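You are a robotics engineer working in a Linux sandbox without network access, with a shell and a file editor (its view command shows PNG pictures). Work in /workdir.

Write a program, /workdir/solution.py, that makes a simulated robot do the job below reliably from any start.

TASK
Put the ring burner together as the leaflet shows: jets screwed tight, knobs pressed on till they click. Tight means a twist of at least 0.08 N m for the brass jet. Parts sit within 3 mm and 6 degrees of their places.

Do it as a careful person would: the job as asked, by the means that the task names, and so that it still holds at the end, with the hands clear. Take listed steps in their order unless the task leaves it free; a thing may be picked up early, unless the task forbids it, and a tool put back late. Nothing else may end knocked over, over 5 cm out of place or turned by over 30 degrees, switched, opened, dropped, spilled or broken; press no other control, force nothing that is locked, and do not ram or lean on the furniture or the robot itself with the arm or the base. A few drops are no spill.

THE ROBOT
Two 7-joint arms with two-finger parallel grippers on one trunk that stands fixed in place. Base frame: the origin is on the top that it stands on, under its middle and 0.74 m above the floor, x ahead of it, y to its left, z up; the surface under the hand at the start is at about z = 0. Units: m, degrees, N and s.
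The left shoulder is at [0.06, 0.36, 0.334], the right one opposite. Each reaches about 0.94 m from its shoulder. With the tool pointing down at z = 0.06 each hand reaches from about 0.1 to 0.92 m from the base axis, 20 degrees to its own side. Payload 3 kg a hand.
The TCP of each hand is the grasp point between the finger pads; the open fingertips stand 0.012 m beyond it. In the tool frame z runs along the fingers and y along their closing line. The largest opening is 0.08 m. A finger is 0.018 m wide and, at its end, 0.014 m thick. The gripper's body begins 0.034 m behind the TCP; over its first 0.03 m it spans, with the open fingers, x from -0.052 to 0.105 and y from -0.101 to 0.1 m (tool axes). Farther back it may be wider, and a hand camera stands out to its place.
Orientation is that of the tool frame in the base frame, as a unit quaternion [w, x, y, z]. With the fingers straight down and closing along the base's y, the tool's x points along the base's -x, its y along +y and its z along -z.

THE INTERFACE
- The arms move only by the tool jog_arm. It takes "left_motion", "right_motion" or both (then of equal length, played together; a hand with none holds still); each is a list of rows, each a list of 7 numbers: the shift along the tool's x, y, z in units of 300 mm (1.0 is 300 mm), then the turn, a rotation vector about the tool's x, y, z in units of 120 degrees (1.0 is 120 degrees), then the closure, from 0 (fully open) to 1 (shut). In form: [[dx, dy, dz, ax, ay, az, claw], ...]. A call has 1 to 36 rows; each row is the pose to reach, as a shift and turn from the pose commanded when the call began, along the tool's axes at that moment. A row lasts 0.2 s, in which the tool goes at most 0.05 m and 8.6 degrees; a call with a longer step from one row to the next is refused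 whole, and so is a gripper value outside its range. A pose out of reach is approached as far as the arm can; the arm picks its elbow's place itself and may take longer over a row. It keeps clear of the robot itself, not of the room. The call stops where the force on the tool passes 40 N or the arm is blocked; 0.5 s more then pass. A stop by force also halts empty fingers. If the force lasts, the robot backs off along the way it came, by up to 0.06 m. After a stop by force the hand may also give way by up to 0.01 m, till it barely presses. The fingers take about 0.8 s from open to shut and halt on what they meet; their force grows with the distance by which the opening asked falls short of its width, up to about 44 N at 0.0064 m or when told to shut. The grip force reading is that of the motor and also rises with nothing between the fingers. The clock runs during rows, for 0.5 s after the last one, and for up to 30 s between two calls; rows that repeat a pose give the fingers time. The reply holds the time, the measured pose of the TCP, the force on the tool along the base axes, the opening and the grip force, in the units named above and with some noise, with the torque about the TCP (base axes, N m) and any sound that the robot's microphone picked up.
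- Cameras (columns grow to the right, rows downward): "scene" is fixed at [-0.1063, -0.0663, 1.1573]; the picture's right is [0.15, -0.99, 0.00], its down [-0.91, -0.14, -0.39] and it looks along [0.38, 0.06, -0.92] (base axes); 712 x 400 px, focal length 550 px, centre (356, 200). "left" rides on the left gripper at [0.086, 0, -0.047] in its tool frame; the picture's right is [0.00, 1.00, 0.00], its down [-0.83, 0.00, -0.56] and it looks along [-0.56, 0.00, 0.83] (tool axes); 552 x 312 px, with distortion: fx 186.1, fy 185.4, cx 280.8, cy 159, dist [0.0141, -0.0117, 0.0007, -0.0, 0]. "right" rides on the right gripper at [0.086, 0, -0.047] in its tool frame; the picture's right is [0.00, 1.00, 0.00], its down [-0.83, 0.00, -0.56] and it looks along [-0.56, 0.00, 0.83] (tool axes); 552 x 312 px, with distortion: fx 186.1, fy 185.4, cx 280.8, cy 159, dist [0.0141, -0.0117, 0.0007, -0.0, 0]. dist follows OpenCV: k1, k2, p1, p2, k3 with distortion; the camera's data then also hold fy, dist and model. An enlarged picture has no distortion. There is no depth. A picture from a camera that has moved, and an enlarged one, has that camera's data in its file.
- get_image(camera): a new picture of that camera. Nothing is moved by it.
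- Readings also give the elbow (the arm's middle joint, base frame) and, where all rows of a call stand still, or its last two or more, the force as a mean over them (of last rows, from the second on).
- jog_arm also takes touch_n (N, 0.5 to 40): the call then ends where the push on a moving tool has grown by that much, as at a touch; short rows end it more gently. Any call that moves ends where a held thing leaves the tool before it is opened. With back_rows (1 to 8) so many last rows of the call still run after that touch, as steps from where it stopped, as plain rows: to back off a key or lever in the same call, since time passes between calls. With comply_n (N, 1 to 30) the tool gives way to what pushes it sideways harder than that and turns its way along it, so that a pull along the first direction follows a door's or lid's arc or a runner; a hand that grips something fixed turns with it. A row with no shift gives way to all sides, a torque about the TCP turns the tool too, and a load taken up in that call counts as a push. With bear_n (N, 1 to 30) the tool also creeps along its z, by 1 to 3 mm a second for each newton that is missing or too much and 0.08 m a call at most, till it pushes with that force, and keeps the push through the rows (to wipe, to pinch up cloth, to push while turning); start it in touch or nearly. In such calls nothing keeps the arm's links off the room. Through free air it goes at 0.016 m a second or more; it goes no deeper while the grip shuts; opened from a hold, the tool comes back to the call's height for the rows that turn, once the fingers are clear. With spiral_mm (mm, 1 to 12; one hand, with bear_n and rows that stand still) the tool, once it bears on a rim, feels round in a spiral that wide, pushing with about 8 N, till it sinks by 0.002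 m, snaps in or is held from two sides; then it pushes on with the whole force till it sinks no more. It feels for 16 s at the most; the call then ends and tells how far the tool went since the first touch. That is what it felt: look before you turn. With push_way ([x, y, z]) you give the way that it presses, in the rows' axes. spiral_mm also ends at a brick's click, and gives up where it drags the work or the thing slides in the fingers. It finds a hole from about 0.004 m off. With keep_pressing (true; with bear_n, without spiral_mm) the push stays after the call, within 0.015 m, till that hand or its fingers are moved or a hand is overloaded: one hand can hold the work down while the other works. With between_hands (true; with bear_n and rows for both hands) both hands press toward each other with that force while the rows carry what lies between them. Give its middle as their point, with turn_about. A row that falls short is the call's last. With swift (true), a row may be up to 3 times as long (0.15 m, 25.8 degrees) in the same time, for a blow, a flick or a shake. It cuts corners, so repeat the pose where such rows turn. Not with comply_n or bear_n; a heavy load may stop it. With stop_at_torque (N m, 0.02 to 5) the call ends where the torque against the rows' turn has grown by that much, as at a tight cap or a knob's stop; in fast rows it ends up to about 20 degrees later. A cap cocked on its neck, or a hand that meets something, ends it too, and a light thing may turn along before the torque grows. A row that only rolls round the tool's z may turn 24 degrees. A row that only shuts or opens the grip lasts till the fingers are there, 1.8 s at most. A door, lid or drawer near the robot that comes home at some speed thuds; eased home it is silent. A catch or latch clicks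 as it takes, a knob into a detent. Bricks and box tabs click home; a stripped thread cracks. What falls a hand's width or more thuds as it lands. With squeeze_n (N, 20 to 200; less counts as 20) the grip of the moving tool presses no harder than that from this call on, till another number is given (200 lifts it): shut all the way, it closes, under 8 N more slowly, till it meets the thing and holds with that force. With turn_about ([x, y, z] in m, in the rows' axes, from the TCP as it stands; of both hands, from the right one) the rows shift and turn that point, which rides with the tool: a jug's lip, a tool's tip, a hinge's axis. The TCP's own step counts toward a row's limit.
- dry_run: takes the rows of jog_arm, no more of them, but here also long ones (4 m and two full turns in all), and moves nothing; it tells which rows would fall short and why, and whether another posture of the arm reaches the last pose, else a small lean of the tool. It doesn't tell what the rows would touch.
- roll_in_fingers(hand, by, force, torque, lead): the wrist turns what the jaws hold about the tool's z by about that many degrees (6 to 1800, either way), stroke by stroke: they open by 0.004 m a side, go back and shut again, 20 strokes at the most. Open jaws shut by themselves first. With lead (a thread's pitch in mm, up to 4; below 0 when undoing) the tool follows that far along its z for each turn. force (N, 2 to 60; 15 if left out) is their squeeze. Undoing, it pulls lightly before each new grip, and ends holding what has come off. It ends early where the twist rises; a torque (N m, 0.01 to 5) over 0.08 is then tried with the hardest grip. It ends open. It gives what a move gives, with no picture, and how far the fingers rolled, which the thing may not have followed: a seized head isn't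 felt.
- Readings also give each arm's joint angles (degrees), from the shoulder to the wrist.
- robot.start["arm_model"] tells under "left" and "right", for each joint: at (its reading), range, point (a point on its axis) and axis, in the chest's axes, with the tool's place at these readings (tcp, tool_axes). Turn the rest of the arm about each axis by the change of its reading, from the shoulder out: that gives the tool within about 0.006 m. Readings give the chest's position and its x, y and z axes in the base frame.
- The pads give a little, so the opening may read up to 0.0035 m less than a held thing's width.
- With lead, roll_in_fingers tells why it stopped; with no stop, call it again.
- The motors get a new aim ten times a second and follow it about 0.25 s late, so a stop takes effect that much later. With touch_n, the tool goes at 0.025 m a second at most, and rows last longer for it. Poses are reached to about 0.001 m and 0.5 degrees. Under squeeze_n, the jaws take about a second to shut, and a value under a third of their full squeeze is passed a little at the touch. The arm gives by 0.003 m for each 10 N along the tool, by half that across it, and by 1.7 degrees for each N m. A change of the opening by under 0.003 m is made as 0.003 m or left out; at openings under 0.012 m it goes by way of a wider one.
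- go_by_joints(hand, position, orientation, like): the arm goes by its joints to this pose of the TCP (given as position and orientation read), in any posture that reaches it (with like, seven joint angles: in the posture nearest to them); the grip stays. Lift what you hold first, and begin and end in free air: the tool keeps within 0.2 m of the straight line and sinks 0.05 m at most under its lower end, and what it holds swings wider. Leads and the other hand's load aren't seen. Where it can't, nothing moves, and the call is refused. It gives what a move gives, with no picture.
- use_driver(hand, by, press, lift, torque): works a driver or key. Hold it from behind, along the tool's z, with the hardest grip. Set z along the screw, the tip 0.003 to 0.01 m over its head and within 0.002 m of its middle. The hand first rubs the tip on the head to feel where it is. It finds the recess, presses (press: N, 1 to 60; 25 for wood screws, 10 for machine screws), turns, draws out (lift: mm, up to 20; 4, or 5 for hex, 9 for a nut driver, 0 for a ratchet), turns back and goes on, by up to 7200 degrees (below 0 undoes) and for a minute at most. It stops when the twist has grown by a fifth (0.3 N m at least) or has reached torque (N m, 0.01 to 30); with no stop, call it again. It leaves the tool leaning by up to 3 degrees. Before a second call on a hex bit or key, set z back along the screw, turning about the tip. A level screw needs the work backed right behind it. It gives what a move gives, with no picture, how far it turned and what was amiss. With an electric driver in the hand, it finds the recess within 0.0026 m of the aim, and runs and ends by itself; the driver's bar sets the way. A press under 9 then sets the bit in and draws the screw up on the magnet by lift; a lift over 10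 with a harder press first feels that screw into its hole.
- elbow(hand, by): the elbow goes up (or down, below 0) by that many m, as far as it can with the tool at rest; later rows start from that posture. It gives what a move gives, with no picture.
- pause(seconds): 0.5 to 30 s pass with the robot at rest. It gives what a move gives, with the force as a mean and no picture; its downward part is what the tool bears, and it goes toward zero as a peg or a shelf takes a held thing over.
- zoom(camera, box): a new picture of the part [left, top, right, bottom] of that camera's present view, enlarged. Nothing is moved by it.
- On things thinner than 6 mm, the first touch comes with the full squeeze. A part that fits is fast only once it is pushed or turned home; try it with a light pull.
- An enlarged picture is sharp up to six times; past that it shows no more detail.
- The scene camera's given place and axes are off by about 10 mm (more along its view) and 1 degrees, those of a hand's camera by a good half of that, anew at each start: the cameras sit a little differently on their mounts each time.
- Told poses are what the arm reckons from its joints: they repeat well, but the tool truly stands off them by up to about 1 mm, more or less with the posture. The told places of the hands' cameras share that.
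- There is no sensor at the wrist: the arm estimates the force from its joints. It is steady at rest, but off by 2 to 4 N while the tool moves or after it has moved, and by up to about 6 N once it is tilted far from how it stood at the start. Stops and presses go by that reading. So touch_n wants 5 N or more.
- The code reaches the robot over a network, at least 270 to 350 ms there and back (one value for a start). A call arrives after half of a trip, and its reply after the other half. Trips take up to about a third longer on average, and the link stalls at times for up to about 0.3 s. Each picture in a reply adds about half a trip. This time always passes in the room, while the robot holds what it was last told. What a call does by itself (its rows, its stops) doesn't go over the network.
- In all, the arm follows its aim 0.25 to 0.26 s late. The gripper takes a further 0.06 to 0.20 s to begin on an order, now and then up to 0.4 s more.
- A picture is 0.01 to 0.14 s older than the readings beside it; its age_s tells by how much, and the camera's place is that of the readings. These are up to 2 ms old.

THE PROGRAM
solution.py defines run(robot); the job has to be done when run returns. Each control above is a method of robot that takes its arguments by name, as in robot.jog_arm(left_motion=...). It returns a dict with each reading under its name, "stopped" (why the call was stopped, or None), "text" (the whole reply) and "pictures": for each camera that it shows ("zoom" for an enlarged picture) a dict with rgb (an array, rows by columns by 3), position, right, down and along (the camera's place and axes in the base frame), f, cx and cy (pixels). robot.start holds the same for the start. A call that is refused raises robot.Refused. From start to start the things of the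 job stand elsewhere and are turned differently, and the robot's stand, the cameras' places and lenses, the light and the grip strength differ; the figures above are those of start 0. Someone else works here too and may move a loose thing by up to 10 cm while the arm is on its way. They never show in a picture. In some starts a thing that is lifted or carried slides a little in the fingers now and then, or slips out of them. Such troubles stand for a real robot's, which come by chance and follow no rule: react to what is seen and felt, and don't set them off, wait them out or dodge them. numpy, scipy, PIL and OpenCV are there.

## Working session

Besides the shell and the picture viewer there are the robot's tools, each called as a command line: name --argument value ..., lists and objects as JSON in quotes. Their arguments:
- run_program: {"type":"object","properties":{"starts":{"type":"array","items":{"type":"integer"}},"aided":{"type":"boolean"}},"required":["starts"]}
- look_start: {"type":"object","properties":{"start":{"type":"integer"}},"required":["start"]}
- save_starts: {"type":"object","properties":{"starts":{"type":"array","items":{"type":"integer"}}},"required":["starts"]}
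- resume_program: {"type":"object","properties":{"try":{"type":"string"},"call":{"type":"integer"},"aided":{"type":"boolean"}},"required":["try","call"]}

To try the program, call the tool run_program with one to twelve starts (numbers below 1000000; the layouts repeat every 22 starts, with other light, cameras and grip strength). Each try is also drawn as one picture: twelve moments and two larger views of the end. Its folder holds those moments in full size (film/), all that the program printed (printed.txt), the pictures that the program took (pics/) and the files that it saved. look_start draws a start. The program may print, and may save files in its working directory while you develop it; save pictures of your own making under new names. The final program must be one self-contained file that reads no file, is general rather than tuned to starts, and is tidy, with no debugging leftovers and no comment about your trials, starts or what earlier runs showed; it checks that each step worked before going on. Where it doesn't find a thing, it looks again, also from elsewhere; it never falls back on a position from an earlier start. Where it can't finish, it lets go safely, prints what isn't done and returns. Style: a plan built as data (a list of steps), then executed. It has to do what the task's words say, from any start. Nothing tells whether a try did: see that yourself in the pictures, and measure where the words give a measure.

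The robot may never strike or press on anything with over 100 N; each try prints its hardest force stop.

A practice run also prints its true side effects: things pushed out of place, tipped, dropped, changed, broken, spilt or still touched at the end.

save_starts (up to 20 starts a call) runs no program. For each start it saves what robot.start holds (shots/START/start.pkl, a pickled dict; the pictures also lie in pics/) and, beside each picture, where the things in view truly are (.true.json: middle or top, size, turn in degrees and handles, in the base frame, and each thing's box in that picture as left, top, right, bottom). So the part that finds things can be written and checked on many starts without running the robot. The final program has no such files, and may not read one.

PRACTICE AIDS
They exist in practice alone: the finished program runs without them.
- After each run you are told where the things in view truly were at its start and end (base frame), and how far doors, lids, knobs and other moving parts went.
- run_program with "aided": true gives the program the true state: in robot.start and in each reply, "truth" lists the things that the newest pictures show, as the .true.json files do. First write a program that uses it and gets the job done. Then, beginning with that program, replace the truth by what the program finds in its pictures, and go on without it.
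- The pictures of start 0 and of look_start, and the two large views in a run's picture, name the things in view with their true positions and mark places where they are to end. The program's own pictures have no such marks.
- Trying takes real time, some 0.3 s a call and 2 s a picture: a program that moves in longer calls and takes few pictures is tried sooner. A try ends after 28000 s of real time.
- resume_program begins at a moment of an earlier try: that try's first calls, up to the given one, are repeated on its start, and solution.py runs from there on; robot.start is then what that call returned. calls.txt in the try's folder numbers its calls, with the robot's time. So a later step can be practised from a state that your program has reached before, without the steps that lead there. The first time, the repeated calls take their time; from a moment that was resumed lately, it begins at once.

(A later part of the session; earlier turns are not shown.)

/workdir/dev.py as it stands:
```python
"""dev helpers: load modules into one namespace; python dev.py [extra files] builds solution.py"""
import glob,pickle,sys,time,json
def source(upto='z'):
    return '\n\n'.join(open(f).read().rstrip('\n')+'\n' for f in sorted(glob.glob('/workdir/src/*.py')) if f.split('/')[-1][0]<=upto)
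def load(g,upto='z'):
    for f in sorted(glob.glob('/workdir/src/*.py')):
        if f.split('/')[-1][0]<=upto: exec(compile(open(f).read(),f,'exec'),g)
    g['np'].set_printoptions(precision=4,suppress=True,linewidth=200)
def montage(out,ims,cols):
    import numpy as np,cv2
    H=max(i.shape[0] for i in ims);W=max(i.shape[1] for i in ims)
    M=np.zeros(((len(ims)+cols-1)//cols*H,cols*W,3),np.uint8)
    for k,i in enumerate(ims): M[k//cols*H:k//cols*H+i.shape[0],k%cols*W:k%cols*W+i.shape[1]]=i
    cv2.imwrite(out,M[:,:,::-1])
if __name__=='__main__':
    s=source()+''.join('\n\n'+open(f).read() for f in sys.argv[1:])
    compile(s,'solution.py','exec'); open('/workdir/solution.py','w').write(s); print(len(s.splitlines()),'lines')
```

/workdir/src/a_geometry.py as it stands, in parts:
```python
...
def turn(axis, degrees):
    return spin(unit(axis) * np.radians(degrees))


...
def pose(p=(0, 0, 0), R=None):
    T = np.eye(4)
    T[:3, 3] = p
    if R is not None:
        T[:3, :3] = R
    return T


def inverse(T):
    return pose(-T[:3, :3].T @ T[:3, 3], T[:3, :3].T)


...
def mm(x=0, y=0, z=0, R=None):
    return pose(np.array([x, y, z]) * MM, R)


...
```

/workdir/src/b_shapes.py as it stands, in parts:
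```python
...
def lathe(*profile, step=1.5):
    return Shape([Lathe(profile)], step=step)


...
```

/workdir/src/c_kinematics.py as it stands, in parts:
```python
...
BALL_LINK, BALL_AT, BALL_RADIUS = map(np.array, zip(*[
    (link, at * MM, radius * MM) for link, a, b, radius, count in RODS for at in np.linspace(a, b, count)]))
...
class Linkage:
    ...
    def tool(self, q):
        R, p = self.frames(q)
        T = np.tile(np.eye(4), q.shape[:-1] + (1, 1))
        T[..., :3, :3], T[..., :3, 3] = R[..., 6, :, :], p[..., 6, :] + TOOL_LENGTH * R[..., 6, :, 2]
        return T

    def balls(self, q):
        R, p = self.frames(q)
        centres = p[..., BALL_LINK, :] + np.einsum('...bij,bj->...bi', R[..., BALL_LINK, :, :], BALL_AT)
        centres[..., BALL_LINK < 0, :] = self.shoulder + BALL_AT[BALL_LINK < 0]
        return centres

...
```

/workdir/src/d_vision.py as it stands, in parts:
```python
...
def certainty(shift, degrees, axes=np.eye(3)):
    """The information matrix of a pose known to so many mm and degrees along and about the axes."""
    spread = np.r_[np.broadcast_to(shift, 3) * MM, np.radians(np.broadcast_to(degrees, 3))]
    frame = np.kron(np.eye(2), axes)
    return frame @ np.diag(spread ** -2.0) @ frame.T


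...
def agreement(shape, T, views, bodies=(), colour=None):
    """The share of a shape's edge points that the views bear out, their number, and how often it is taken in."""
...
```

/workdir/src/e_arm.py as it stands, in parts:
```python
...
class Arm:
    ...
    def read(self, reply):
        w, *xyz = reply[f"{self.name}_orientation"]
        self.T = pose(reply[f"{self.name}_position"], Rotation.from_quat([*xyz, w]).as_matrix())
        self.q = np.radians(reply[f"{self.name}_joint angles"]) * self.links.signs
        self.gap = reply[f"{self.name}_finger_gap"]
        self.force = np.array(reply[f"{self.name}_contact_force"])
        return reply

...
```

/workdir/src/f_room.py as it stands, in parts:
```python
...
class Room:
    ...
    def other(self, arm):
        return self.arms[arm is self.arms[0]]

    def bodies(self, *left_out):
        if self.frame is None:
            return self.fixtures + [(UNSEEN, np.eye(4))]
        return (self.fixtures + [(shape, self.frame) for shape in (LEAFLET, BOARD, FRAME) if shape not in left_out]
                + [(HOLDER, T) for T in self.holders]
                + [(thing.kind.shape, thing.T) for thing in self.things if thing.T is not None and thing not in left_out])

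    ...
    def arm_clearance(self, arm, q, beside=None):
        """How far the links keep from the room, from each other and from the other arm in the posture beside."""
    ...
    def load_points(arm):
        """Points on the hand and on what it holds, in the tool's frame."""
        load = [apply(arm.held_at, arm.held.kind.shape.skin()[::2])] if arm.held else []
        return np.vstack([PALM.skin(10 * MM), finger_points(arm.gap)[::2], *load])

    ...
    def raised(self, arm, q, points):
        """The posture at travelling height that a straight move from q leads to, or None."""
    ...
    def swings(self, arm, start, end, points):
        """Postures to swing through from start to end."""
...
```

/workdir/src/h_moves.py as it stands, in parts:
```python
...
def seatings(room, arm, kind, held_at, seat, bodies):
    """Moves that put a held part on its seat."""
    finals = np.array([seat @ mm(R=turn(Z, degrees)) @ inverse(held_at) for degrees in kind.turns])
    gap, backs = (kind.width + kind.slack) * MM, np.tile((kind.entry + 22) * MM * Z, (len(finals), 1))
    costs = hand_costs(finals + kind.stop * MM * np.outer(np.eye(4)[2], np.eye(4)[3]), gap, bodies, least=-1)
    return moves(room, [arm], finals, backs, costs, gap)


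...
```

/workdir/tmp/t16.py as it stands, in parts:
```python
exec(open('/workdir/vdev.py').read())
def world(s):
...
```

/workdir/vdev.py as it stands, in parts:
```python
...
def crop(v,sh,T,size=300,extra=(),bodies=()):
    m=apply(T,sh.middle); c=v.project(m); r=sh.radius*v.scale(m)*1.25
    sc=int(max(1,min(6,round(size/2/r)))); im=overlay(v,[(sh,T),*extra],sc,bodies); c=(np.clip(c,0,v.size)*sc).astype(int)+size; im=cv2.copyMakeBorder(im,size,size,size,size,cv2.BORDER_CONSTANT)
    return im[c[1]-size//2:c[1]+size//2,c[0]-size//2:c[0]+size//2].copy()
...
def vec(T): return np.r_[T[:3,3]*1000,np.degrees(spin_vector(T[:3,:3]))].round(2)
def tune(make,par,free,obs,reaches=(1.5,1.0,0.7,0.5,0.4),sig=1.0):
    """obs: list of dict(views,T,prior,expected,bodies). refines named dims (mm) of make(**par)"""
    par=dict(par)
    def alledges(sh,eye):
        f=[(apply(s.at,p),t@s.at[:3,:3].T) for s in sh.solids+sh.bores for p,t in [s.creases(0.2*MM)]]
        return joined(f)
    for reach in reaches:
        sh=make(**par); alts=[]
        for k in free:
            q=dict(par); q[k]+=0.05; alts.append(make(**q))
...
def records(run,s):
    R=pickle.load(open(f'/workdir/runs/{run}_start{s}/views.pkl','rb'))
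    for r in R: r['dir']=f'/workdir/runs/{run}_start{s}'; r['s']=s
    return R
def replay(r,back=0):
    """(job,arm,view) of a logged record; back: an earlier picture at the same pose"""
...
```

View /workdir/tmp/v.png

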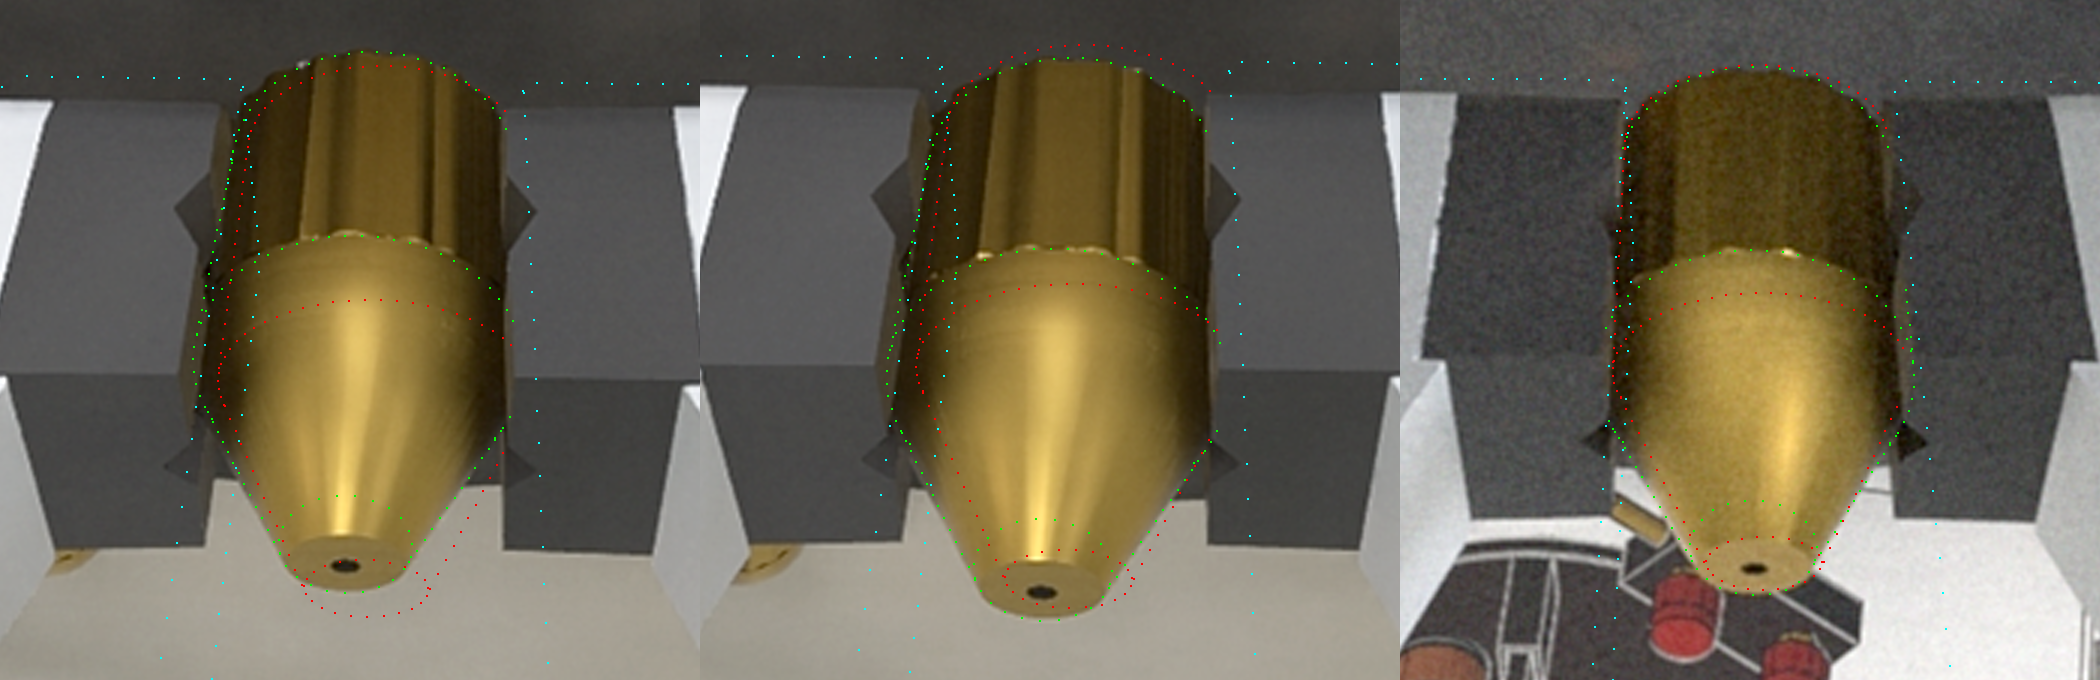

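```bash
cd /workdir; ./lg 014 3 | grep -v "= plan\|jog_ . [0-9]* (\|go_b"; ./lg 014 12 0 66| grep -v "= plan\|jog_ . [0-9]* (\|go_b"
```

```text
0 0.0 > fit_part middle tube
5 14.2 = spot True (302.2 155.6 9.6) t0.8 err (0.9 1.2 -1.1) true tilt 0
5 14.2 > grasp
7 20.0 . jog_ r 11 {'touch_n': 10} (301.3 154.8 51.8) t1 F [-1, 0, 2] g46.0
12 26.5 > bring middle tube
16 34.6 = held (0.2 -0.3 42.0) [ -1.1 -0.2 -57.3] err (1.6 0.6 -1.6) true tilt 1
18 34.6 = seat off (0.8 0.4 -0.2)
23 42.9 > lower middle tube
24 47.1 . jog_ r 17 {'bear_n': 10, 'push_way': [0.02, 0.0, 1.0]} (381.2 -134.9 71.1) t1 F [-1, 0, 5] g34.2
24 47.1 > let_go
27 52.6 > check middle tube
29 52.6 = seat off (0.7 0.3 -0.3)
30 52.6 = check (0.9 -0.0 0.5) (381.1 -134.9 30.5) t0.4 err (0.9 -0.0 -0.2) true tilt 0
30 52.6 > fit_part middle collar
35 65.0 = spot True (321.1 272.0 9.1) t0.4 err (1.0 1.0 -0.9) true tilt 0
35 65.0 > grasp
37 71.2 . jog_ r 11 {'touch_n': 10} (321.2 272.4 23.1) t0 F [-1, -1, 1] g53.2
41 76.9 > bring middle collar
45 84.0 = held (0.2 -0.3 14.5) [ 0.9 -0.6 -57.3] err (1.5 0.7 -1.0) true tilt 1
47 84.0 = seat off (1.2 0.1 -0.2)
53 94.8 . jog_ r 8 {'touch_n': 10} (382.2 -133.7 94.9) t1 F [-1, 0, 1] g42.6
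54 97.0 . jog_ r 7 {'touch_n': 10} (381.6 -133.8 65.1) t1 F [-1, 0, 2] g42.6
54 97.0 > let_go
57 102.2 > check middle collar
59 102.2 = seat off (0.5 0.3 -0.2)
60 102.2 = check (0.4 0.6 -0.1) (380.6 -134.3 32.9) t1.7 err (1.4 0.6 -1.1) true tilt 0
60 102.2 > fit_part cup
65 113.3 = spot True (296.3 56.4 9.9) t0.4 err (1.2 1.4 -0.4) true tilt 0
65 113.3 > grasp
67 119.9 . jog_ r 12 {'touch_n': 10} (295.8 56.7 23.8) t0 F [0, 1, 1] g65.7
72 127.0 > bring cup
76 134.3 = held (0.7 0.3 14.2) [ -0.2 -0.4 -57.3] err (1.1 0.1 0.6) true tilt 0
78 134.3 = seat off (0.2 -0.0 -0.1)
83 142.6 > lower cup
84 145.5 . jog_ r 10 {'bear_n': 10, 'push_way': [0.01, 0.01, 1.0]} (381.5 -134.4 98.8) t1 F [1, -3, 10] g54.7
84 145.5 > let_go
87 150.9 > check cup
89 150.9 = seat off (1.2 -0.1 0.2)
90 150.9 = check (1.1 0.0 -0.2) (381.3 -134.8 85.2) t0.5 err (1.2 0.1 -0.1) true tilt 0
90 150.9 > fit_part flame cap
95 161.1 = spot True (392.9 54.0 10.8) t0.2 err (0.9 0.9 0.6) true tilt 0
95 161.1 > grasp
97 166.8 . jog_ r 11 {'touch_n': 10} (392.9 53.6 27.6) t1 F [1, 0, 2] g65.7
102 173.8 > bring flame cap
106 179.9 = held (0.2 0.2 16.2) [ -1. -0.7 -57.3] err (1.2 1.0 1.0) true tilt 0
108 179.9 = seat off (1.0 0.1 0.0)
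113 188.1 > lower flame cap
114 190.8 . jog_ r 9 {'bear_n': 10, 'push_way': [0.01, 0.02, 1.0]} (381.0 -134.5 115.5) t1 F [-2, -2, 8] g54.7
114 190.8 > let_go
117 196.7 > check flame cap
119 196.7 = seat off (1.3 0.3 -0.2)
120 196.7 = check (1.8 -0.3 0.4) (382.0 -135.2 98.1) t0.2 err (1.0 0.8 0.9) true tilt 0
0 0.0 > fit_part pan support 1
5 9.3 = spot True (288.1 -542.2 10.5) t1.5 err (-1.8 0.8 0.9) true tilt 0
5 9.3 > grasp
7 14.9 . jog_ r 12 {'touch_n': 10} (291.2 -543.8 90.5) t16 F [0, -1, 0] g20.1
12 21.6 > bring pan support 1
16 28.9 = held (-18.8 1.2 78.1) [ 14.9 -1.3 -55.3] err (-1.7 -1.1 -0.0) true tilt 2
18 28.9 = seat off (0.1 -0.9 0.0)
23 37.2 > lower pan support 1
24 41.9 . jog_ r 19 {'bear_n': 10, 'push_way': [-0.27, 0.02, 0.96]} (460.1 -54.3 125.6) t16 F [-3, -2, 8] g9.9
24 41.9 > let_go
27 47.4 > check pan support 1
29 47.4 = seat off (0.2 -0.6 -0.3)
30 47.4 = check (-0.8 -1.3 -0.6) (457.9 -57.1 45.4) t1.0 err (-1.1 -1.4 0.8) true tilt 0
30 47.4 > fit_part pan support 3
34 56.8 = spot True (241.0 -496.5 11.7) t1.5 err (-7.0 -0.5 1.1) true tilt 0
36 59.9 = spot True (287.0 -496.3 10.5) t1.8 err (-2.3 -0.2 1.1) true tilt 0
38 62.9 = spot True (242.0 -496.3 11.1) t0.9 err (-6.5 -0.2 0.8) true tilt 0
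40 65.8 = spot True (287.6 -496.4 10.4) t1.4 err (-2.0 -0.3 0.9) true tilt 0
42 68.6 = spot True (286.7 -496.5 10.7) t1.9 err (-2.6 -0.3 1.4) true tilt 0
42 68.6 > grasp
44 74.0 . jog_ r 11 {'touch_n': 10} (290.6 -496.2 90.1) t17 F [0, -1, 0] g20.1
47 78.5 > bring pan support 3
51 86.3 = held (-20.5 -0.7 78.1) [ 16.1 0.9 -55. ] err (1.6 -1.2 -0.0) true tilt 2
53 86.3 = seat off (0.5 -0.6 -0.0)
58 94.8 > lower pan support 3
59 99.5 . jog_ r 19 {'bear_n': 10, 'push_way': [-0.28, -0.01, 0.96]} (300.1 -54.7 131.7) t16 F [2, 0, 1] g9.9
60 113.1 . jog_ r 6 {'bear_n': 10, 'push_way': [-0.28, -0.01, 0.96], 'spiral_mm': 3} (297.9 -55.0 126.1) t17 F [-1, 2, 1] g9.9 stopped in row 6 (right hand): it sank and bears again, or is h
60 113.1 > let_go
63 118.7 > check pan support 3
65 118.7 = seat off (0.4 -0.7 0.0)
66 118.7 = check (2.4 -1.3 -1.3) (302.7 -57.0 44.7) t1.6 err (1.1 -1.3 0.3) true tilt 0
66 118.7 > fit_part right knob
```

```bash
cd /workdir; ./lg 014 2 | grep  "!\|roll\|bear_n\|= check\|= spot\|fit_part\|set_down"; ./lg 014 11 | grep  "!\|REF\|bear_n\|= check\|= spot\|= held\|fit_part\|set_down"; ./lg 014 13 | grep  "!\|REF\|bear_n\|= check\|= spot\|= held\|fit_part\|set_down"; grep -h "sank" runs/014_start1/log.txt | head -1
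```

```text
0 0.0 > fit_part middle jet
5 12.9 = spot True (389.4 -420.4 9.5) t0.2 err (-0.6 -0.4 -0.5) true tilt 0
30 50.8 . jog_ r 10 {'bear_n': 10, 'push_way': [-0.28, 0.03, 0.96]} (384.0 -234.8 57.7) t16 F [-3, 3, 11] g16.1
31 55.9 . jog_ r 6 {'bear_n': 10, 'push_way': [-0.28, 0.03, 0.96], 'spiral_mm': 3} (384.1 -234.8 54.7) t16 F [0, -3, 2] g16.1 stopped in row 6 (right hand): it sank and bears again, or is he
31 55.9 ! the middle jet stays 9 mm over its seat
31 55.9 ! the middle jet stays 9 mm over its seat
32 58.1 > set_down
42 73.9 = spot True (380.0 -57.9 9.5) t0.2 err (-1.0 -0.9 -0.5) true tilt 0
42 73.9 > fit_part middle jet
44 79.8 = spot True (379.8 -58.0 10.2) t0.4 err (-1.2 -1.1 0.2) true tilt 0
67 114.9 . jog_ r 10 {'bear_n': 10, 'push_way': [-0.28, 0.03, 0.96]} (385.5 -234.7 56.8) t16 F [-2, 0, 8] g15.8
68 120.2 . jog_ r 6 {'bear_n': 10, 'push_way': [-0.28, 0.03, 0.96], 'spiral_mm': 3} (384.8 -234.5 55.5) t16 F [-1, -2, 2] g15.8 stopped in row 6 (right hand): it sank and bears again, or is 
68 120.2 ! the middle jet stays 9 mm over its seat
68 120.2 ! the middle jet stays 9 mm over its seat
69 122.4 > set_down
79 138.5 = spot True (418.2 -1.0 9.9) t0.3 err (-0.8 -1.1 -0.1) true tilt 0
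79 138.5 > fit_part right jet
81 143.4 = spot True (418.4 -1.0 10.0) t0.3 err (-0.7 -1.0 -0.0) true tilt 0
110 183.5 . jog_ r 10 {'bear_n': 10, 'push_way': [-0.0, -0.0, 1.0]} (378.3 -304.0 57.2) t0 F [-3, -1, 10] g15.8
111 245.5 . roll r {'by': 1800, 'force': 15, 'torque': 0.12, 'lead': 1.0} (379.9 -303.0 52.4) t0 F [-1, -1, -1] g26.2 fingers rolled: 1070.0 strokes: 7
112 265.9 . roll r {'by': 1800, 'force': 15, 'torque': 0.12, 'lead': 1.0} (380.2 -303.0 51.6) t0 F [0, -2, 0] g26.2 the twist at the wrist rose to the torque asked for fingers rolled: 2.0 st
118 270.3 ! the right jet does not sit right
118 270.3 = check (-2.6 -2.0 -1.6) (377.1 -304.7 36.4) t7.7 err (-1.5 -0.9 -1.7) true tilt 0
118 270.3 ! the right jet does not sit right
118 270.3 > fit_part right jet
121 275.8 ! the jet is not where it was
121 275.8 = spot None None 
121 275.8 ! the jet is not where it was
121 275.8 > fit_part left jet
225 472.2 = spot True (353.7 -440.9 19.6) t86.7 no truth near
232 485.8 ! the left arm did not arrive: out of reach
232 485.8 ! the left arm did not arrive: out of reach
232 485.8 < cpu fit_part 83
233 488.1 > set_down
244 507.9 = spot True (380.4 -34.0 12.0) t0.0 no truth near
244 507.9 > fit_part left jet
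245 512.1 ! the left arm finds no clear way
0 0.0 > fit_part pan support 1
5 9.2 = spot True (245.5 -643.5 10.8) t0.9 err (-3.1 0.5 0.4) true tilt 0
7 12.2 = spot True (296.1 -647.1 11.7) t2.2 err (5.3 -1.4 1.6) true tilt 0
9 16.0 = spot True (287.0 -641.8 11.9) t1.2 err (-4.1 1.3 1.8) true tilt 0
20 34.8 = held (-2.4 0.4 79.9) [ -0.5 0. -57.3] err (-0.8 -0.4 0.3) true tilt 0
28 47.0 . jog_ r 19 {'bear_n': 10, 'push_way': [0.01, -0.0, 1.0]} (456.8 -157.8 125.2) t0 F [-3, -2, 8] g10.1
34 52.9 = check (-0.9 -0.4 -0.3) (458.2 -155.9 45.7) t0.5 err (-1.1 -0.3 0.9) true tilt 0
34 52.9 > fit_part pan support 3
38 61.5 = spot True (294.9 -597.1 13.6) t3.8 err (1.2 -0.5 2.1) true tilt 0
46 75.6 ! the right arm finds no clear way
46 75.6 ! the right arm finds no clear way
46 75.6 > set_down
47 75.6 = held (3.6 0.2 83.0) [ -2.9 -0.1 -57.2] err (-0.6 -0.2 -0.2) true tilt 1
50 83.8 = held (4.5 0.3 83.1) [ -3.9 -0.1 -57.2] err (-1.1 -0.0 -0.3) true tilt 1
57 93.1 ! the pan support is not where it was
57 93.1 = spot None None 
57 93.1 ! the pan support is not where it was
57 93.1 > fit_part right knob
155 275.9 ! there is no way to take the knob
158 314.6 REFUSED go_by_joints it found no way there; nothing moved
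158 314.6 ! go_by_joints was refused: it found no way there; nothing moved
158 314.6 < cpu fit_part 138
158 314.6 > fit_part right knob
158 314.6 ! there is no way to take the knob
159 314.6 REFUSED go_by_joints it found no way there; nothing moved
159 314.6 ! go_by_joints was refused: it found no way there; nothing moved
0 0.0 > fit_part pan support 1
5 9.7 = spot True (250.1 -447.2 10.0) t2.3 err (-1.0 0.5 0.7) true tilt 0
6 13.3 ! the right arm finds no clear way
6 13.3 > fit_part pan support 1
8 17.2 = spot True (288.0 -400.8 9.7) t1.3 err (-1.8 -0.4 0.1) true tilt 0
19 36.2 = held (-34.8 -0.8 72.9) [ 27.4 1. -50.3] err (-2.0 -1.1 1.3) true tilt 1
27 49.3 . jog_ r 19 {'bear_n': 10, 'push_way': [-0.47, -0.02, 0.88]} (462.1 -52.8 152.8) t28 F [-3, -1, 9] g10.0
28 55.1 . jog_ r 6 {'bear_n': 10, 'push_way': [-0.48, -0.02, 0.88], 'spiral_mm': 3} (459.8 -54.5 126.4) t28 F [-1, 1, 1] g10.0 stopped in row 6 (right hand): it sank and bears again, or is h
34 60.9 ! the pan support 1 does not sit right
34 60.9 = check (-0.2 -1.9 6.8) (458.4 -56.9 52.8) t1.1 err (-1.1 -0.6 8.2) true tilt 0
34 60.9 ! the pan support 1 does not sit right
34 60.9 > fit_part pan support 3
38 67.5 ! the pan support is not where it was
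38 67.5 = spot None None 
38 67.5 ! the pan support is not where it was
38 67.5 > fit_part pan support 3
139 300.8 = spot True (285.4 -543.5 10.1) t2.7 err (-3.2 0.4 1.1) true tilt 0
150 320.9 = held (-24.6 -0.2 76.7) [ 17.5 0.7 -54.5] err (0.2 0.5 -0.0) true tilt 3
158 333.9 . jog_ r 19 {'bear_n': 10, 'push_way': [-0.31, -0.01, 0.95]} (300.4 -54.8 135.0) t18 F [4, 0, 1] g10.0
159 352.6 . jog_ r 6 {'bear_n': 10, 'push_way': [-0.31, -0.01, 0.95], 'spiral_mm': 3} (298.7 -53.5 125.1) t17 F [7, -7, 9] g10.0 the right tool went since the first touch: [-0.0015, 0.0016, 
165 358.6 = check (0.9 -1.9 -1.1) (301.1 -57.4 44.9) t1.8 err (-0.3 -1.1 0.5) true tilt 0
165 358.6 < cpu fit_part 134
  29   50.5   . jog_ l 6 {'bear_n': 10, 'push_way': [-0.26, -0.0, 0.96], 'spiral_mm': 3} (379.5 -138.6 56.1) t15 F [0, 0, 1] g16.0 stopped in row 6 (left hand): it sank and bears again, or is held from two sides; the commanded pose is now the measured one left joints allow a turn about the tool's z of: [210.0, -170.0] the left tool went since the first touch: [-0.0002, 0.0, 0.0] head pan, tilt: [-2.3, 64.6] stopped in row 6 (left hand): it sank and bears again, or is held from two sides; the commanded pose is now the measured one
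```

```bash
cd /workdir; ./lg 014 2 218 245 | cut -c1-150; ./lg 014 11 154 159 | cut -c1-150;  ./lg 014 12 78 90 | cut -c1-150; cat tmp/o1 tmp/o2
```

```text
219 440.6 < cpu take_stock 78
219 440.6 = plan left cost 24.1 aim 0 final (355.6 -431.5 25.4) tilt -19 gap 27
219 440.6 = plan right cost 24.5 aim 0 final (442.6 -446.5 26.0) tilt 40 gap 27
220 460.1 . go_b r (180.7 -812.7 366.5) t0 F [1, -2, 2] g80.0 
221 461.5 . jog_ l 1 (181.8 812.5 365.5) t0 F [1, 0, 0] g26.7
222 465.2 . go_b l (579.5 401.9 407.0) t5 F [2, 2, -1] g26.7 
223 468.9 . go_b l (360.2 -413.3 184.2) t19 F [2, 0, 1] g26.7 
224 472.2 . jog_ l 9 (359.5 -414.4 77.7) t19 F [1, 0, 0] g26.7
225 472.2 = spot True (353.7 -440.9 19.6) t86.7 no truth near
225 472.2 = plan left cost 20.9 aim 0 final (356.9 -427.1 26.1) tilt -17 gap 27
225 472.2 > grasp
226 476.0 . jog_ l 1 (360.2 -412.1 78.9) t17 F [1, 0, 0] g26.7
227 479.2 . jog_ l 12 {'touch_n': 10} (355.7 -426.6 27.3) t16 F [2, -1, 2] g26.7
228 480.3 . jog_ l 1 (356.2 -426.9 27.6) t16 F [0, -7, 3] g26.7
229 481.3 . jog_ l 1 (356.5 -427.0 27.8) t16 F [-1, -11, 5] g26.7
230 482.5 . jog_ l 1 (356.4 -426.8 27.4) t16 F [-1, -10, 6] g26.7
231 484.0 . jog_ l 1 (356.0 -426.4 27.2) t16 F [0, -10, 5] g15.4
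232 485.8 . jog_ l 5 (359.5 -427.0 51.6) t18 F [1, 1, -1] g15.4
232 485.8 ! the left arm did not arrive: out of reach
232 485.8 ! the left arm did not arrive: out of reach
232 485.8 < cpu fit_part 83
233 488.1 . jog_ l 7 (360.3 -426.7 185.8) t18 F [0, 1, -2] g15.4
233 488.1 > set_down
234 488.1 = held (-10.7 -0.4 11.8) [ 54.5 -0.4 -17.6] no truth near
235 492.6 . go_b l (656.1 -199.4 538.0) t56 F [1, -1, -1] g15.4 
236 495.9 . go_b l (380.5 -33.2 188.9) t53 F [2, 0, 0] g15.4 
237 498.7 . jog_ l 10 (381.2 -32.7 58.3) t53 F [1, -1, 2] g15.4
238 498.7 = held (-12.0 0.3 11.8) [ 54.4 -0.5 -17.8] no truth near
239 501.3 . jog_ l 6 {'touch_n': 10} (380.5 -33.5 33.8) t53 F [0, 0, 5] g15.4
240 503.0 . jog_ l 5 {'touch_n': 10} (380.3 -33.7 33.9) t52 F [-1, 0, 1] g15.4 stopped in row 4 (left hand): the force on the tool changed by as much 
240 503.0 > let_go
241 504.3 . jog_ l 1 (380.2 -33.7 33.8) t52 F [0, 0, 1] g26.6
242 506.1 . jog_ l 5 (383.1 -16.0 46.8) t52 F [1, 0, -1] g26.6
243 507.9 . jog_ l 5 (383.0 -16.5 87.4) t52 F [0, 1, -1] g26.6
244 507.9 = spot True (380.4 -34.0 12.0) t0.0 no truth near
244 507.9 > fit_part left jet
244 507.9 = plan left cost 3.4 aim None final (380.4 -34.0 26.0) tilt 0 gap 27
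244 507.9 = plan right cost 24.0 aim 0 final (442.6 -446.5 26.0) tilt 40 gap 27
245 512.1 . jog_ l 5 (384.0 -16.2 184.2) t52 F [3, 0, -1] g26.6
245 512.1 ! the left arm finds no clear way
155 275.9 < cpu take_stock 133
155 275.9 ! there is no way to take the knob
155 275.9 = plan left cost 18.1 aim 0 final (169.2 -271.7 15.7) tilt -10 gap 44
156 313.1 . go_b r (181.5 -812.4 366.1) t0 F [1, 0, 0] g79.8 
157 314.6 . jog_ l 1 (181.7 813.3 366.2) t0 F [-1, 0, 1] g44.1
158 314.6 REFUSED go_by_joints it found no way there; nothing moved
158 314.6 ! go_by_joints was refused: it found no way there; nothing moved
158 314.6 < cpu fit_part 138
158 314.6 > fit_part right knob
158 314.6 ! there is no way to take the knob
158 314.6 = plan left cost 18.1 aim 0 final (169.2 -271.7 15.7) tilt -10 gap 44
159 314.6 REFUSED go_by_joints it found no way there; nothing moved
159 314.6 ! go_by_joints was refused: it found no way there; nothing moved
78 154.0 . jog_ l 9 (271.3 -326.4 80.0) t0 F [0, -2, 1] g44.0 stops so far: 3, the hardest at 142 N
79 154.0 = spot True (270.8 -325.8 11.0) t0.1 
79 154.0 = plan left cost 4.2 aim None final (270.8 -325.8 25.0) tilt 0 gap 44
79 154.0 > grasp
80 156.5 . jog_ l 1 (270.4 -325.4 80.0) t0 F [0, -2, 1] g44.0 stops so far: 3, the hardest at 142 N
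81 159.6 . jog_ l 11 {'touch_n': 10} (270.7 -325.5 24.9) t0 F [0, -1, 0] g44.0 stops so far: 3, the hardest at 142 N
82 161.1 . jog_ l 1 (270.8 -325.4 24.9) t0 F [-1, 0, 0] g31.6 stops so far: 3, the hardest at 142 N
83 162.9 . jog_ l 5 (270.9 -325.7 55.6) t0 F [-1, -3, -1] g31.6 stops so far: 3, the hardest at 142 N
83 162.9 > bring left knob
84 165.9 . jog_ l 7 (270.8 -326.0 183.5) t0 F [0, 0, 0] g31.6 stops so far: 3, the hardest at 142 N
85 165.9 REFUSED go_by_joints it found no way there; nothing moved
85 165.9 ! go_by_joints was refused: it found no way there; nothing moved
85 165.9 ! go_by_joints was refused: it found no way there; nothing moved
85 165.9 > set_down
86 165.9 = held (0.4 -0.6 14.1) [ 0.6 -0.1 -57.3] 
87 165.9 REFUSED go_by_joints it found no way there; nothing moved
87 165.9 ! go_by_joints was refused: it found no way there; nothing moved
0 19 159s collar 2.2mm t0/25
1 19 161s 
2 19 168s pan support 5.2mm t5/0
3 19 145s pan support 4.6mm t1/0
4 19 135s 
5 19 317s cup 4.0mm t20/12
6 19 260s 
7 19 154s 
8 19 173s 
11 19 151s 
12 19 162s 
13 19 139s 
14 19 160s 
15 19 151s 
16 19 305s collar 8.1mm t19/0
17 19 269s 
18 19 158s 
19 19 176s jet ?[ 0.389 -0.13   0.018] t102
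```

```bash
cd /workdir; cat > tmp/t19.py <<'E'
exec(open('/workdir/vdev.py').read())
r=[r for r in records('014',12) if r['n']==86][0]; job,arm,v=replay(r); room=job.room; step=job.plan['left knob']
m=seatings(room,arm,step.kind,arm.held_at,room.frame@step.seat,room.bodies())[0]; pts=room.load_points(arm)
ab=room.raised(arm,m.q,pts); st=[arm.q]+room.swings(arm,arm.q,ab,pts); print(np.degrees(st).round(),np.degrees(r['oq']).round())
for a,b in zip(st,st[1:]):
    for q in np.linspace(a,b,6):
        T=arm.links.tool(q); B=arm.links.balls(q); O=room.other(arm).links.balls(r['oq']); d=np.linalg.norm(B[:,None]-O,axis=-1)-BALL_RADIUS[:,None]-BALL_RADIUS; i,j=np.unravel_index(d.argmin(),d.shape)
        print(T[:3,3].round(3),T[:3,0].round(1),room.arm_clearance(arm,q[None]).round(3),d.min().round(3),BALL_LINK[i],BALL_LINK[j])
E
python tmp/t19.py
```

```text
[[-29.  63. -68.  80.  59.  75.  20.]
 [-49.   9. -34.  84.  29.  57. -24.]
 [-69.   4.  -0. 138.  -1.  38. -68.]] [-72. -15.  -3. 130.  -1.  65.   0.]
[ 0.271 -0.325  0.183] [0.5 0.9 0. ] [0.021] 0.031 6 0
[ 0.268 -0.336  0.238] [ 0.3  0.9 -0. ] [-0.023] -0.013 6 0
[ 0.264 -0.344  0.306] [ 0.2  1.  -0.1] [-0.045] -0.035 6 0
[ 0.259 -0.346  0.388] [ 0.   1.  -0.2] [-0.013] 0.001 6 3
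[ 0.248 -0.339  0.484] [-0.1  0.9 -0.4] [-0.015] -0.002 6 3
[ 0.231 -0.316  0.591] [-0.3  0.7 -0.6] [-0.055] -0.042 6 3
[ 0.231 -0.316  0.591] [-0.3  0.7 -0.6] [-0.055] -0.042 6 3
[ 0.233 -0.302  0.496] [-0.5  0.7 -0.5] [-0.021] -0.008 6 2
[ 0.237 -0.272  0.406] [-0.7  0.6 -0.4] [0.002] 0.013 6 1
[ 0.241 -0.226  0.323] [-0.8  0.5 -0.2] [0.004] 0.012 6 0
[ 0.241 -0.168  0.249] [-1.   0.3 -0.1] [0.036] 0.044 6 0
[ 0.237 -0.1    0.184] [-1. -0.  0.] [0.04] 0.121 6 0
```

```bash
cd /workdir; cat > tmp/t19.py <<'E'
exec(open('/workdir/vdev.py').read())
obs=[]
for s,ns in (1,(5,16,42,53)),(2,None):
    R=records('014',s)
    if ns is None: print([(r['n'],r['tag']) for r in R]); ns=(5,16,44,55,81)
    for r in R:
        if r['n'] in ns and r['tag'] in('spot','held'):
            job,arm,v=replay(r)
            if r['tag']=='held': T=arm.T@mm(0,-0.4,13.7,turn(Y,180)); pr=certainty((1,1,1),0.3)
            else: T=pose((*r['pose'][:2,3],0.01)); pr=certainty((2,2,0.5),0.2)
            obs.append(dict(views=[v],T=T,expected=T,prior=pr))
def make(r0,h0,r1,h1,r2,h2): return lathe((4.5, 0), (r0, 0), (r0, h0),(r1,h0), (r1, h1), (r2, h2), (0, h2), (0, 10), (4.5, 10), step=0.8)
par=tune(make,dict(r0=8.3,h0=11.6,r1=7.9,h1=14.3,r2=3,h2=24),['r0','h0','r1','h1','r2','h2'],obs,reaches=(1,0.7,0.5,0.4,0.3,0.3))
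sh=make(**par); dev.montage('tmp/v.png',[crop(o['views'][0],sh,o['T'],400) for o in obs][:8],4)
for o in obs: print(vec(inverse(o['expected'])@o['T']),agreement(sh,o['T'],o['views'])[0])
E
python tmp/t19.py
```

```text
[(5, 'spot'), (16, 'held'), (18, 'seat'), (22, 'held'), (24, 'seat'), (33, 'held'), (36, 'held'), (42, 'spot'), (44, 'spot'), (53, 'held'), (55, 'seat'), (59, 'held'), (61, 'seat'), (70, 'held'), (73, 'held'), (79, 'spot'), (81, 'spot'), (92, 'held'), (94, 'seat'), (98, 'held'), (100, 'seat'), (102, 'held'), (104, 'seat'), (117, 'seat'), (118, 'check'), (121, 'spot'), (225, 'spot'), (234, 'held'), (238, 'held'), (244, 'spot')]
1 rms 1.425 w 293 r0=8.32 h0=11.53 r1=8.38 h1=15.02 r2=3.02 h2=23.83
0.7 rms 0.958 w 316 r0=8.29 h0=11.43 r1=8.46 h1=15.2 r2=2.97 h2=23.71
0.5 rms 0.705 w 298 r0=8.33 h0=11.57 r1=8.49 h1=15.61 r2=2.96 h2=23.85
0.4 rms 0.555 w 286 r0=8.34 h0=11.56 r1=8.48 h1=15.65 r2=2.96 h2=23.78
0.3 rms 0.46 w 262 r0=8.36 h0=11.58 r1=8.47 h1=15.67 r2=2.97 h2=23.76
0.3 rms 0.444 w 262 r0=8.37 h0=11.61 r1=8.46 h1=15.67 r2=2.97 h2=23.75
[-0.17  0.12  0.14 -0.03  0.01  0.  ] 0.6209426990115867
[ 0.01 -0.66 -0.7  -0.05  0.07 -0.  ] 0.5104578686262795
[-0.02  0.01 -0.1  -0.01  0.01 -0.  ] 0.6425961419413456
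[ 1.   -0.78  0.49  0.05  0.03 -0.  ] 0.5291844645238505
[-0.14  0.04 -0.37 -0.05  0.02  0.  ] 0.5596891887367296
[-0.3  -0.12  0.76  0.03 -0.   -0.  ] 0.53496722713486
[-0.02 -0.05  0.21  0.03 -0.   -0.  ] 0.6273399414912616
[-0.1  -0.14  0.13  0.04 -0.   -0.  ] 0.5753997607097782
```

View /workdir/tmp/v.png

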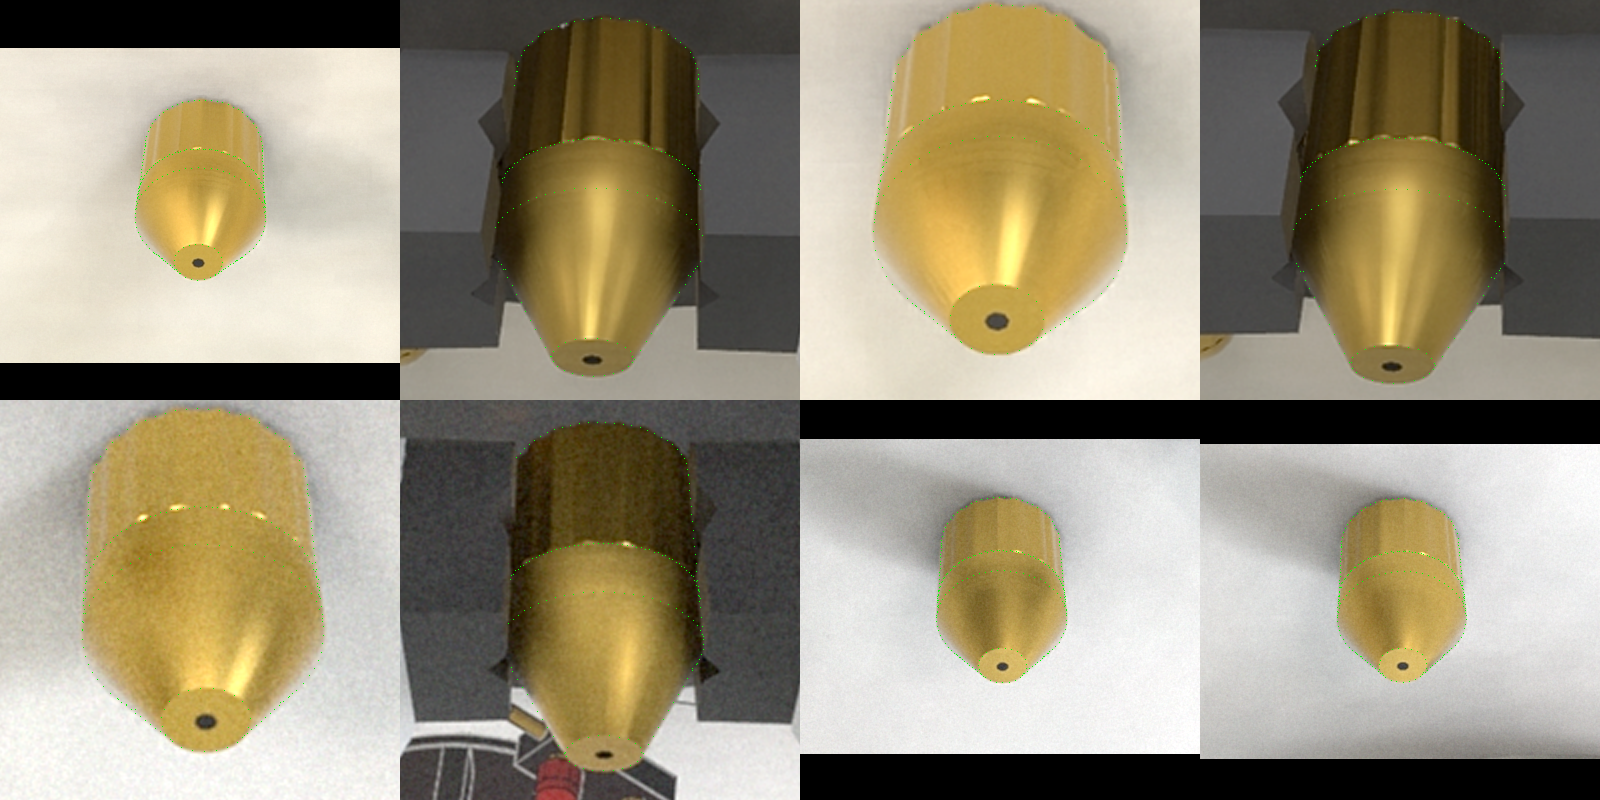

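```bash
cd /workdir; ./lg 014 12 18 24 | cut -c1-130; ./lg 014 12 51 60 | cut -c1-130; ./lg 014 13 19 28 | cut -c1-130; ./vw 014 12:34,51,53,66 13:19,34
```

```text
18 28.9 = seat off (0.1 -0.9 0.0)
19 32.0 . jog_ r 1 (460.9 -54.8 184.0) t15 F [0, 0, -1] g9.9
20 33.8 . jog_ r 4 (458.9 -54.9 165.4) t15 F [1, 0, -2] g9.9
21 34.9 . jog_ r 1 (459.9 -54.3 165.8) t15 F [2, 1, -2] g9.9
22 36.1 . jog_ r 1 (459.6 -54.3 164.6) t15 F [2, 1, -2] g9.9
23 37.2 . jog_ r 1 (460.5 -55.3 165.4) t15 F [1, 0, -2] g9.9
23 37.2 > lower pan support 1
24 41.9 . jog_ r 19 {'bear_n': 10, 'push_way': [-0.27, 0.02, 0.96]} (460.1 -54.3 125.6) t16 F [-3, -2, 8] g9.9
24 41.9 > let_go
51 86.3 = held (-20.5 -0.7 78.1) [ 16.1 0.9 -55. ] err (1.6 -1.2 -0.0) true tilt 2
53 86.3 = seat off (0.5 -0.6 -0.0)
54 89.5 . jog_ r 1 (299.7 -54.3 184.4) t17 F [0, 0, 0] g9.9
55 91.2 . jog_ r 4 (299.7 -54.5 165.1) t16 F [0, 0, 0] g9.9
56 92.3 . jog_ r 1 (298.7 -54.0 165.8) t16 F [0, -1, -1] g9.9
57 93.4 . jog_ r 1 (299.4 -54.6 166.4) t17 F [0, 0, 0] g9.9
58 94.8 . jog_ r 1 (299.6 -54.6 166.0) t16 F [-1, 1, -1] g9.9
58 94.8 > lower pan support 3
59 99.5 . jog_ r 19 {'bear_n': 10, 'push_way': [-0.28, -0.01, 0.96]} (300.1 -54.7 131.7) t16 F [2, 0, 1] g9.9
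60 113.1 . jog_ r 6 {'bear_n': 10, 'push_way': [-0.28, -0.01, 0.96], 'spiral_mm': 3} (297.9 -55.0 126.1) t17 F [-1, 2, 1] g9.9 sto
60 113.1 > let_go
19 36.2 = held (-34.8 -0.8 72.9) [ 27.4 1. -50.3] err (-2.0 -1.1 1.3) true tilt 1
21 36.2 = seat off (-0.6 -0.2 0.2)
22 39.4 . jog_ r 1 (461.7 -53.4 184.1) t29 F [1, 1, -1] g10.0
23 41.1 . jog_ r 4 (461.1 -52.3 166.4) t29 F [2, 1, -1] g10.0
24 42.2 . jog_ r 1 (461.1 -52.5 166.1) t29 F [2, 1, -1] g10.0
25 43.4 . jog_ r 1 (461.5 -52.0 165.2) t29 F [0, 1, -1] g10.0
26 44.5 . jog_ r 1 (462.2 -53.1 165.6) t28 F [0, 2, 0] g10.0
26 44.5 > lower pan support 1
27 49.3 . jog_ r 19 {'bear_n': 10, 'push_way': [-0.47, -0.02, 0.88]} (462.1 -52.8 152.8) t28 F [-3, -1, 9] g10.0
28 55.1 . jog_ r 6 {'bear_n': 10, 'push_way': [-0.48, -0.02, 0.88], 'spiral_mm': 3} (459.8 -54.5 126.4) t28 F [-1, 1, 1] g10.0 sto
28 55.1 > let_go
```

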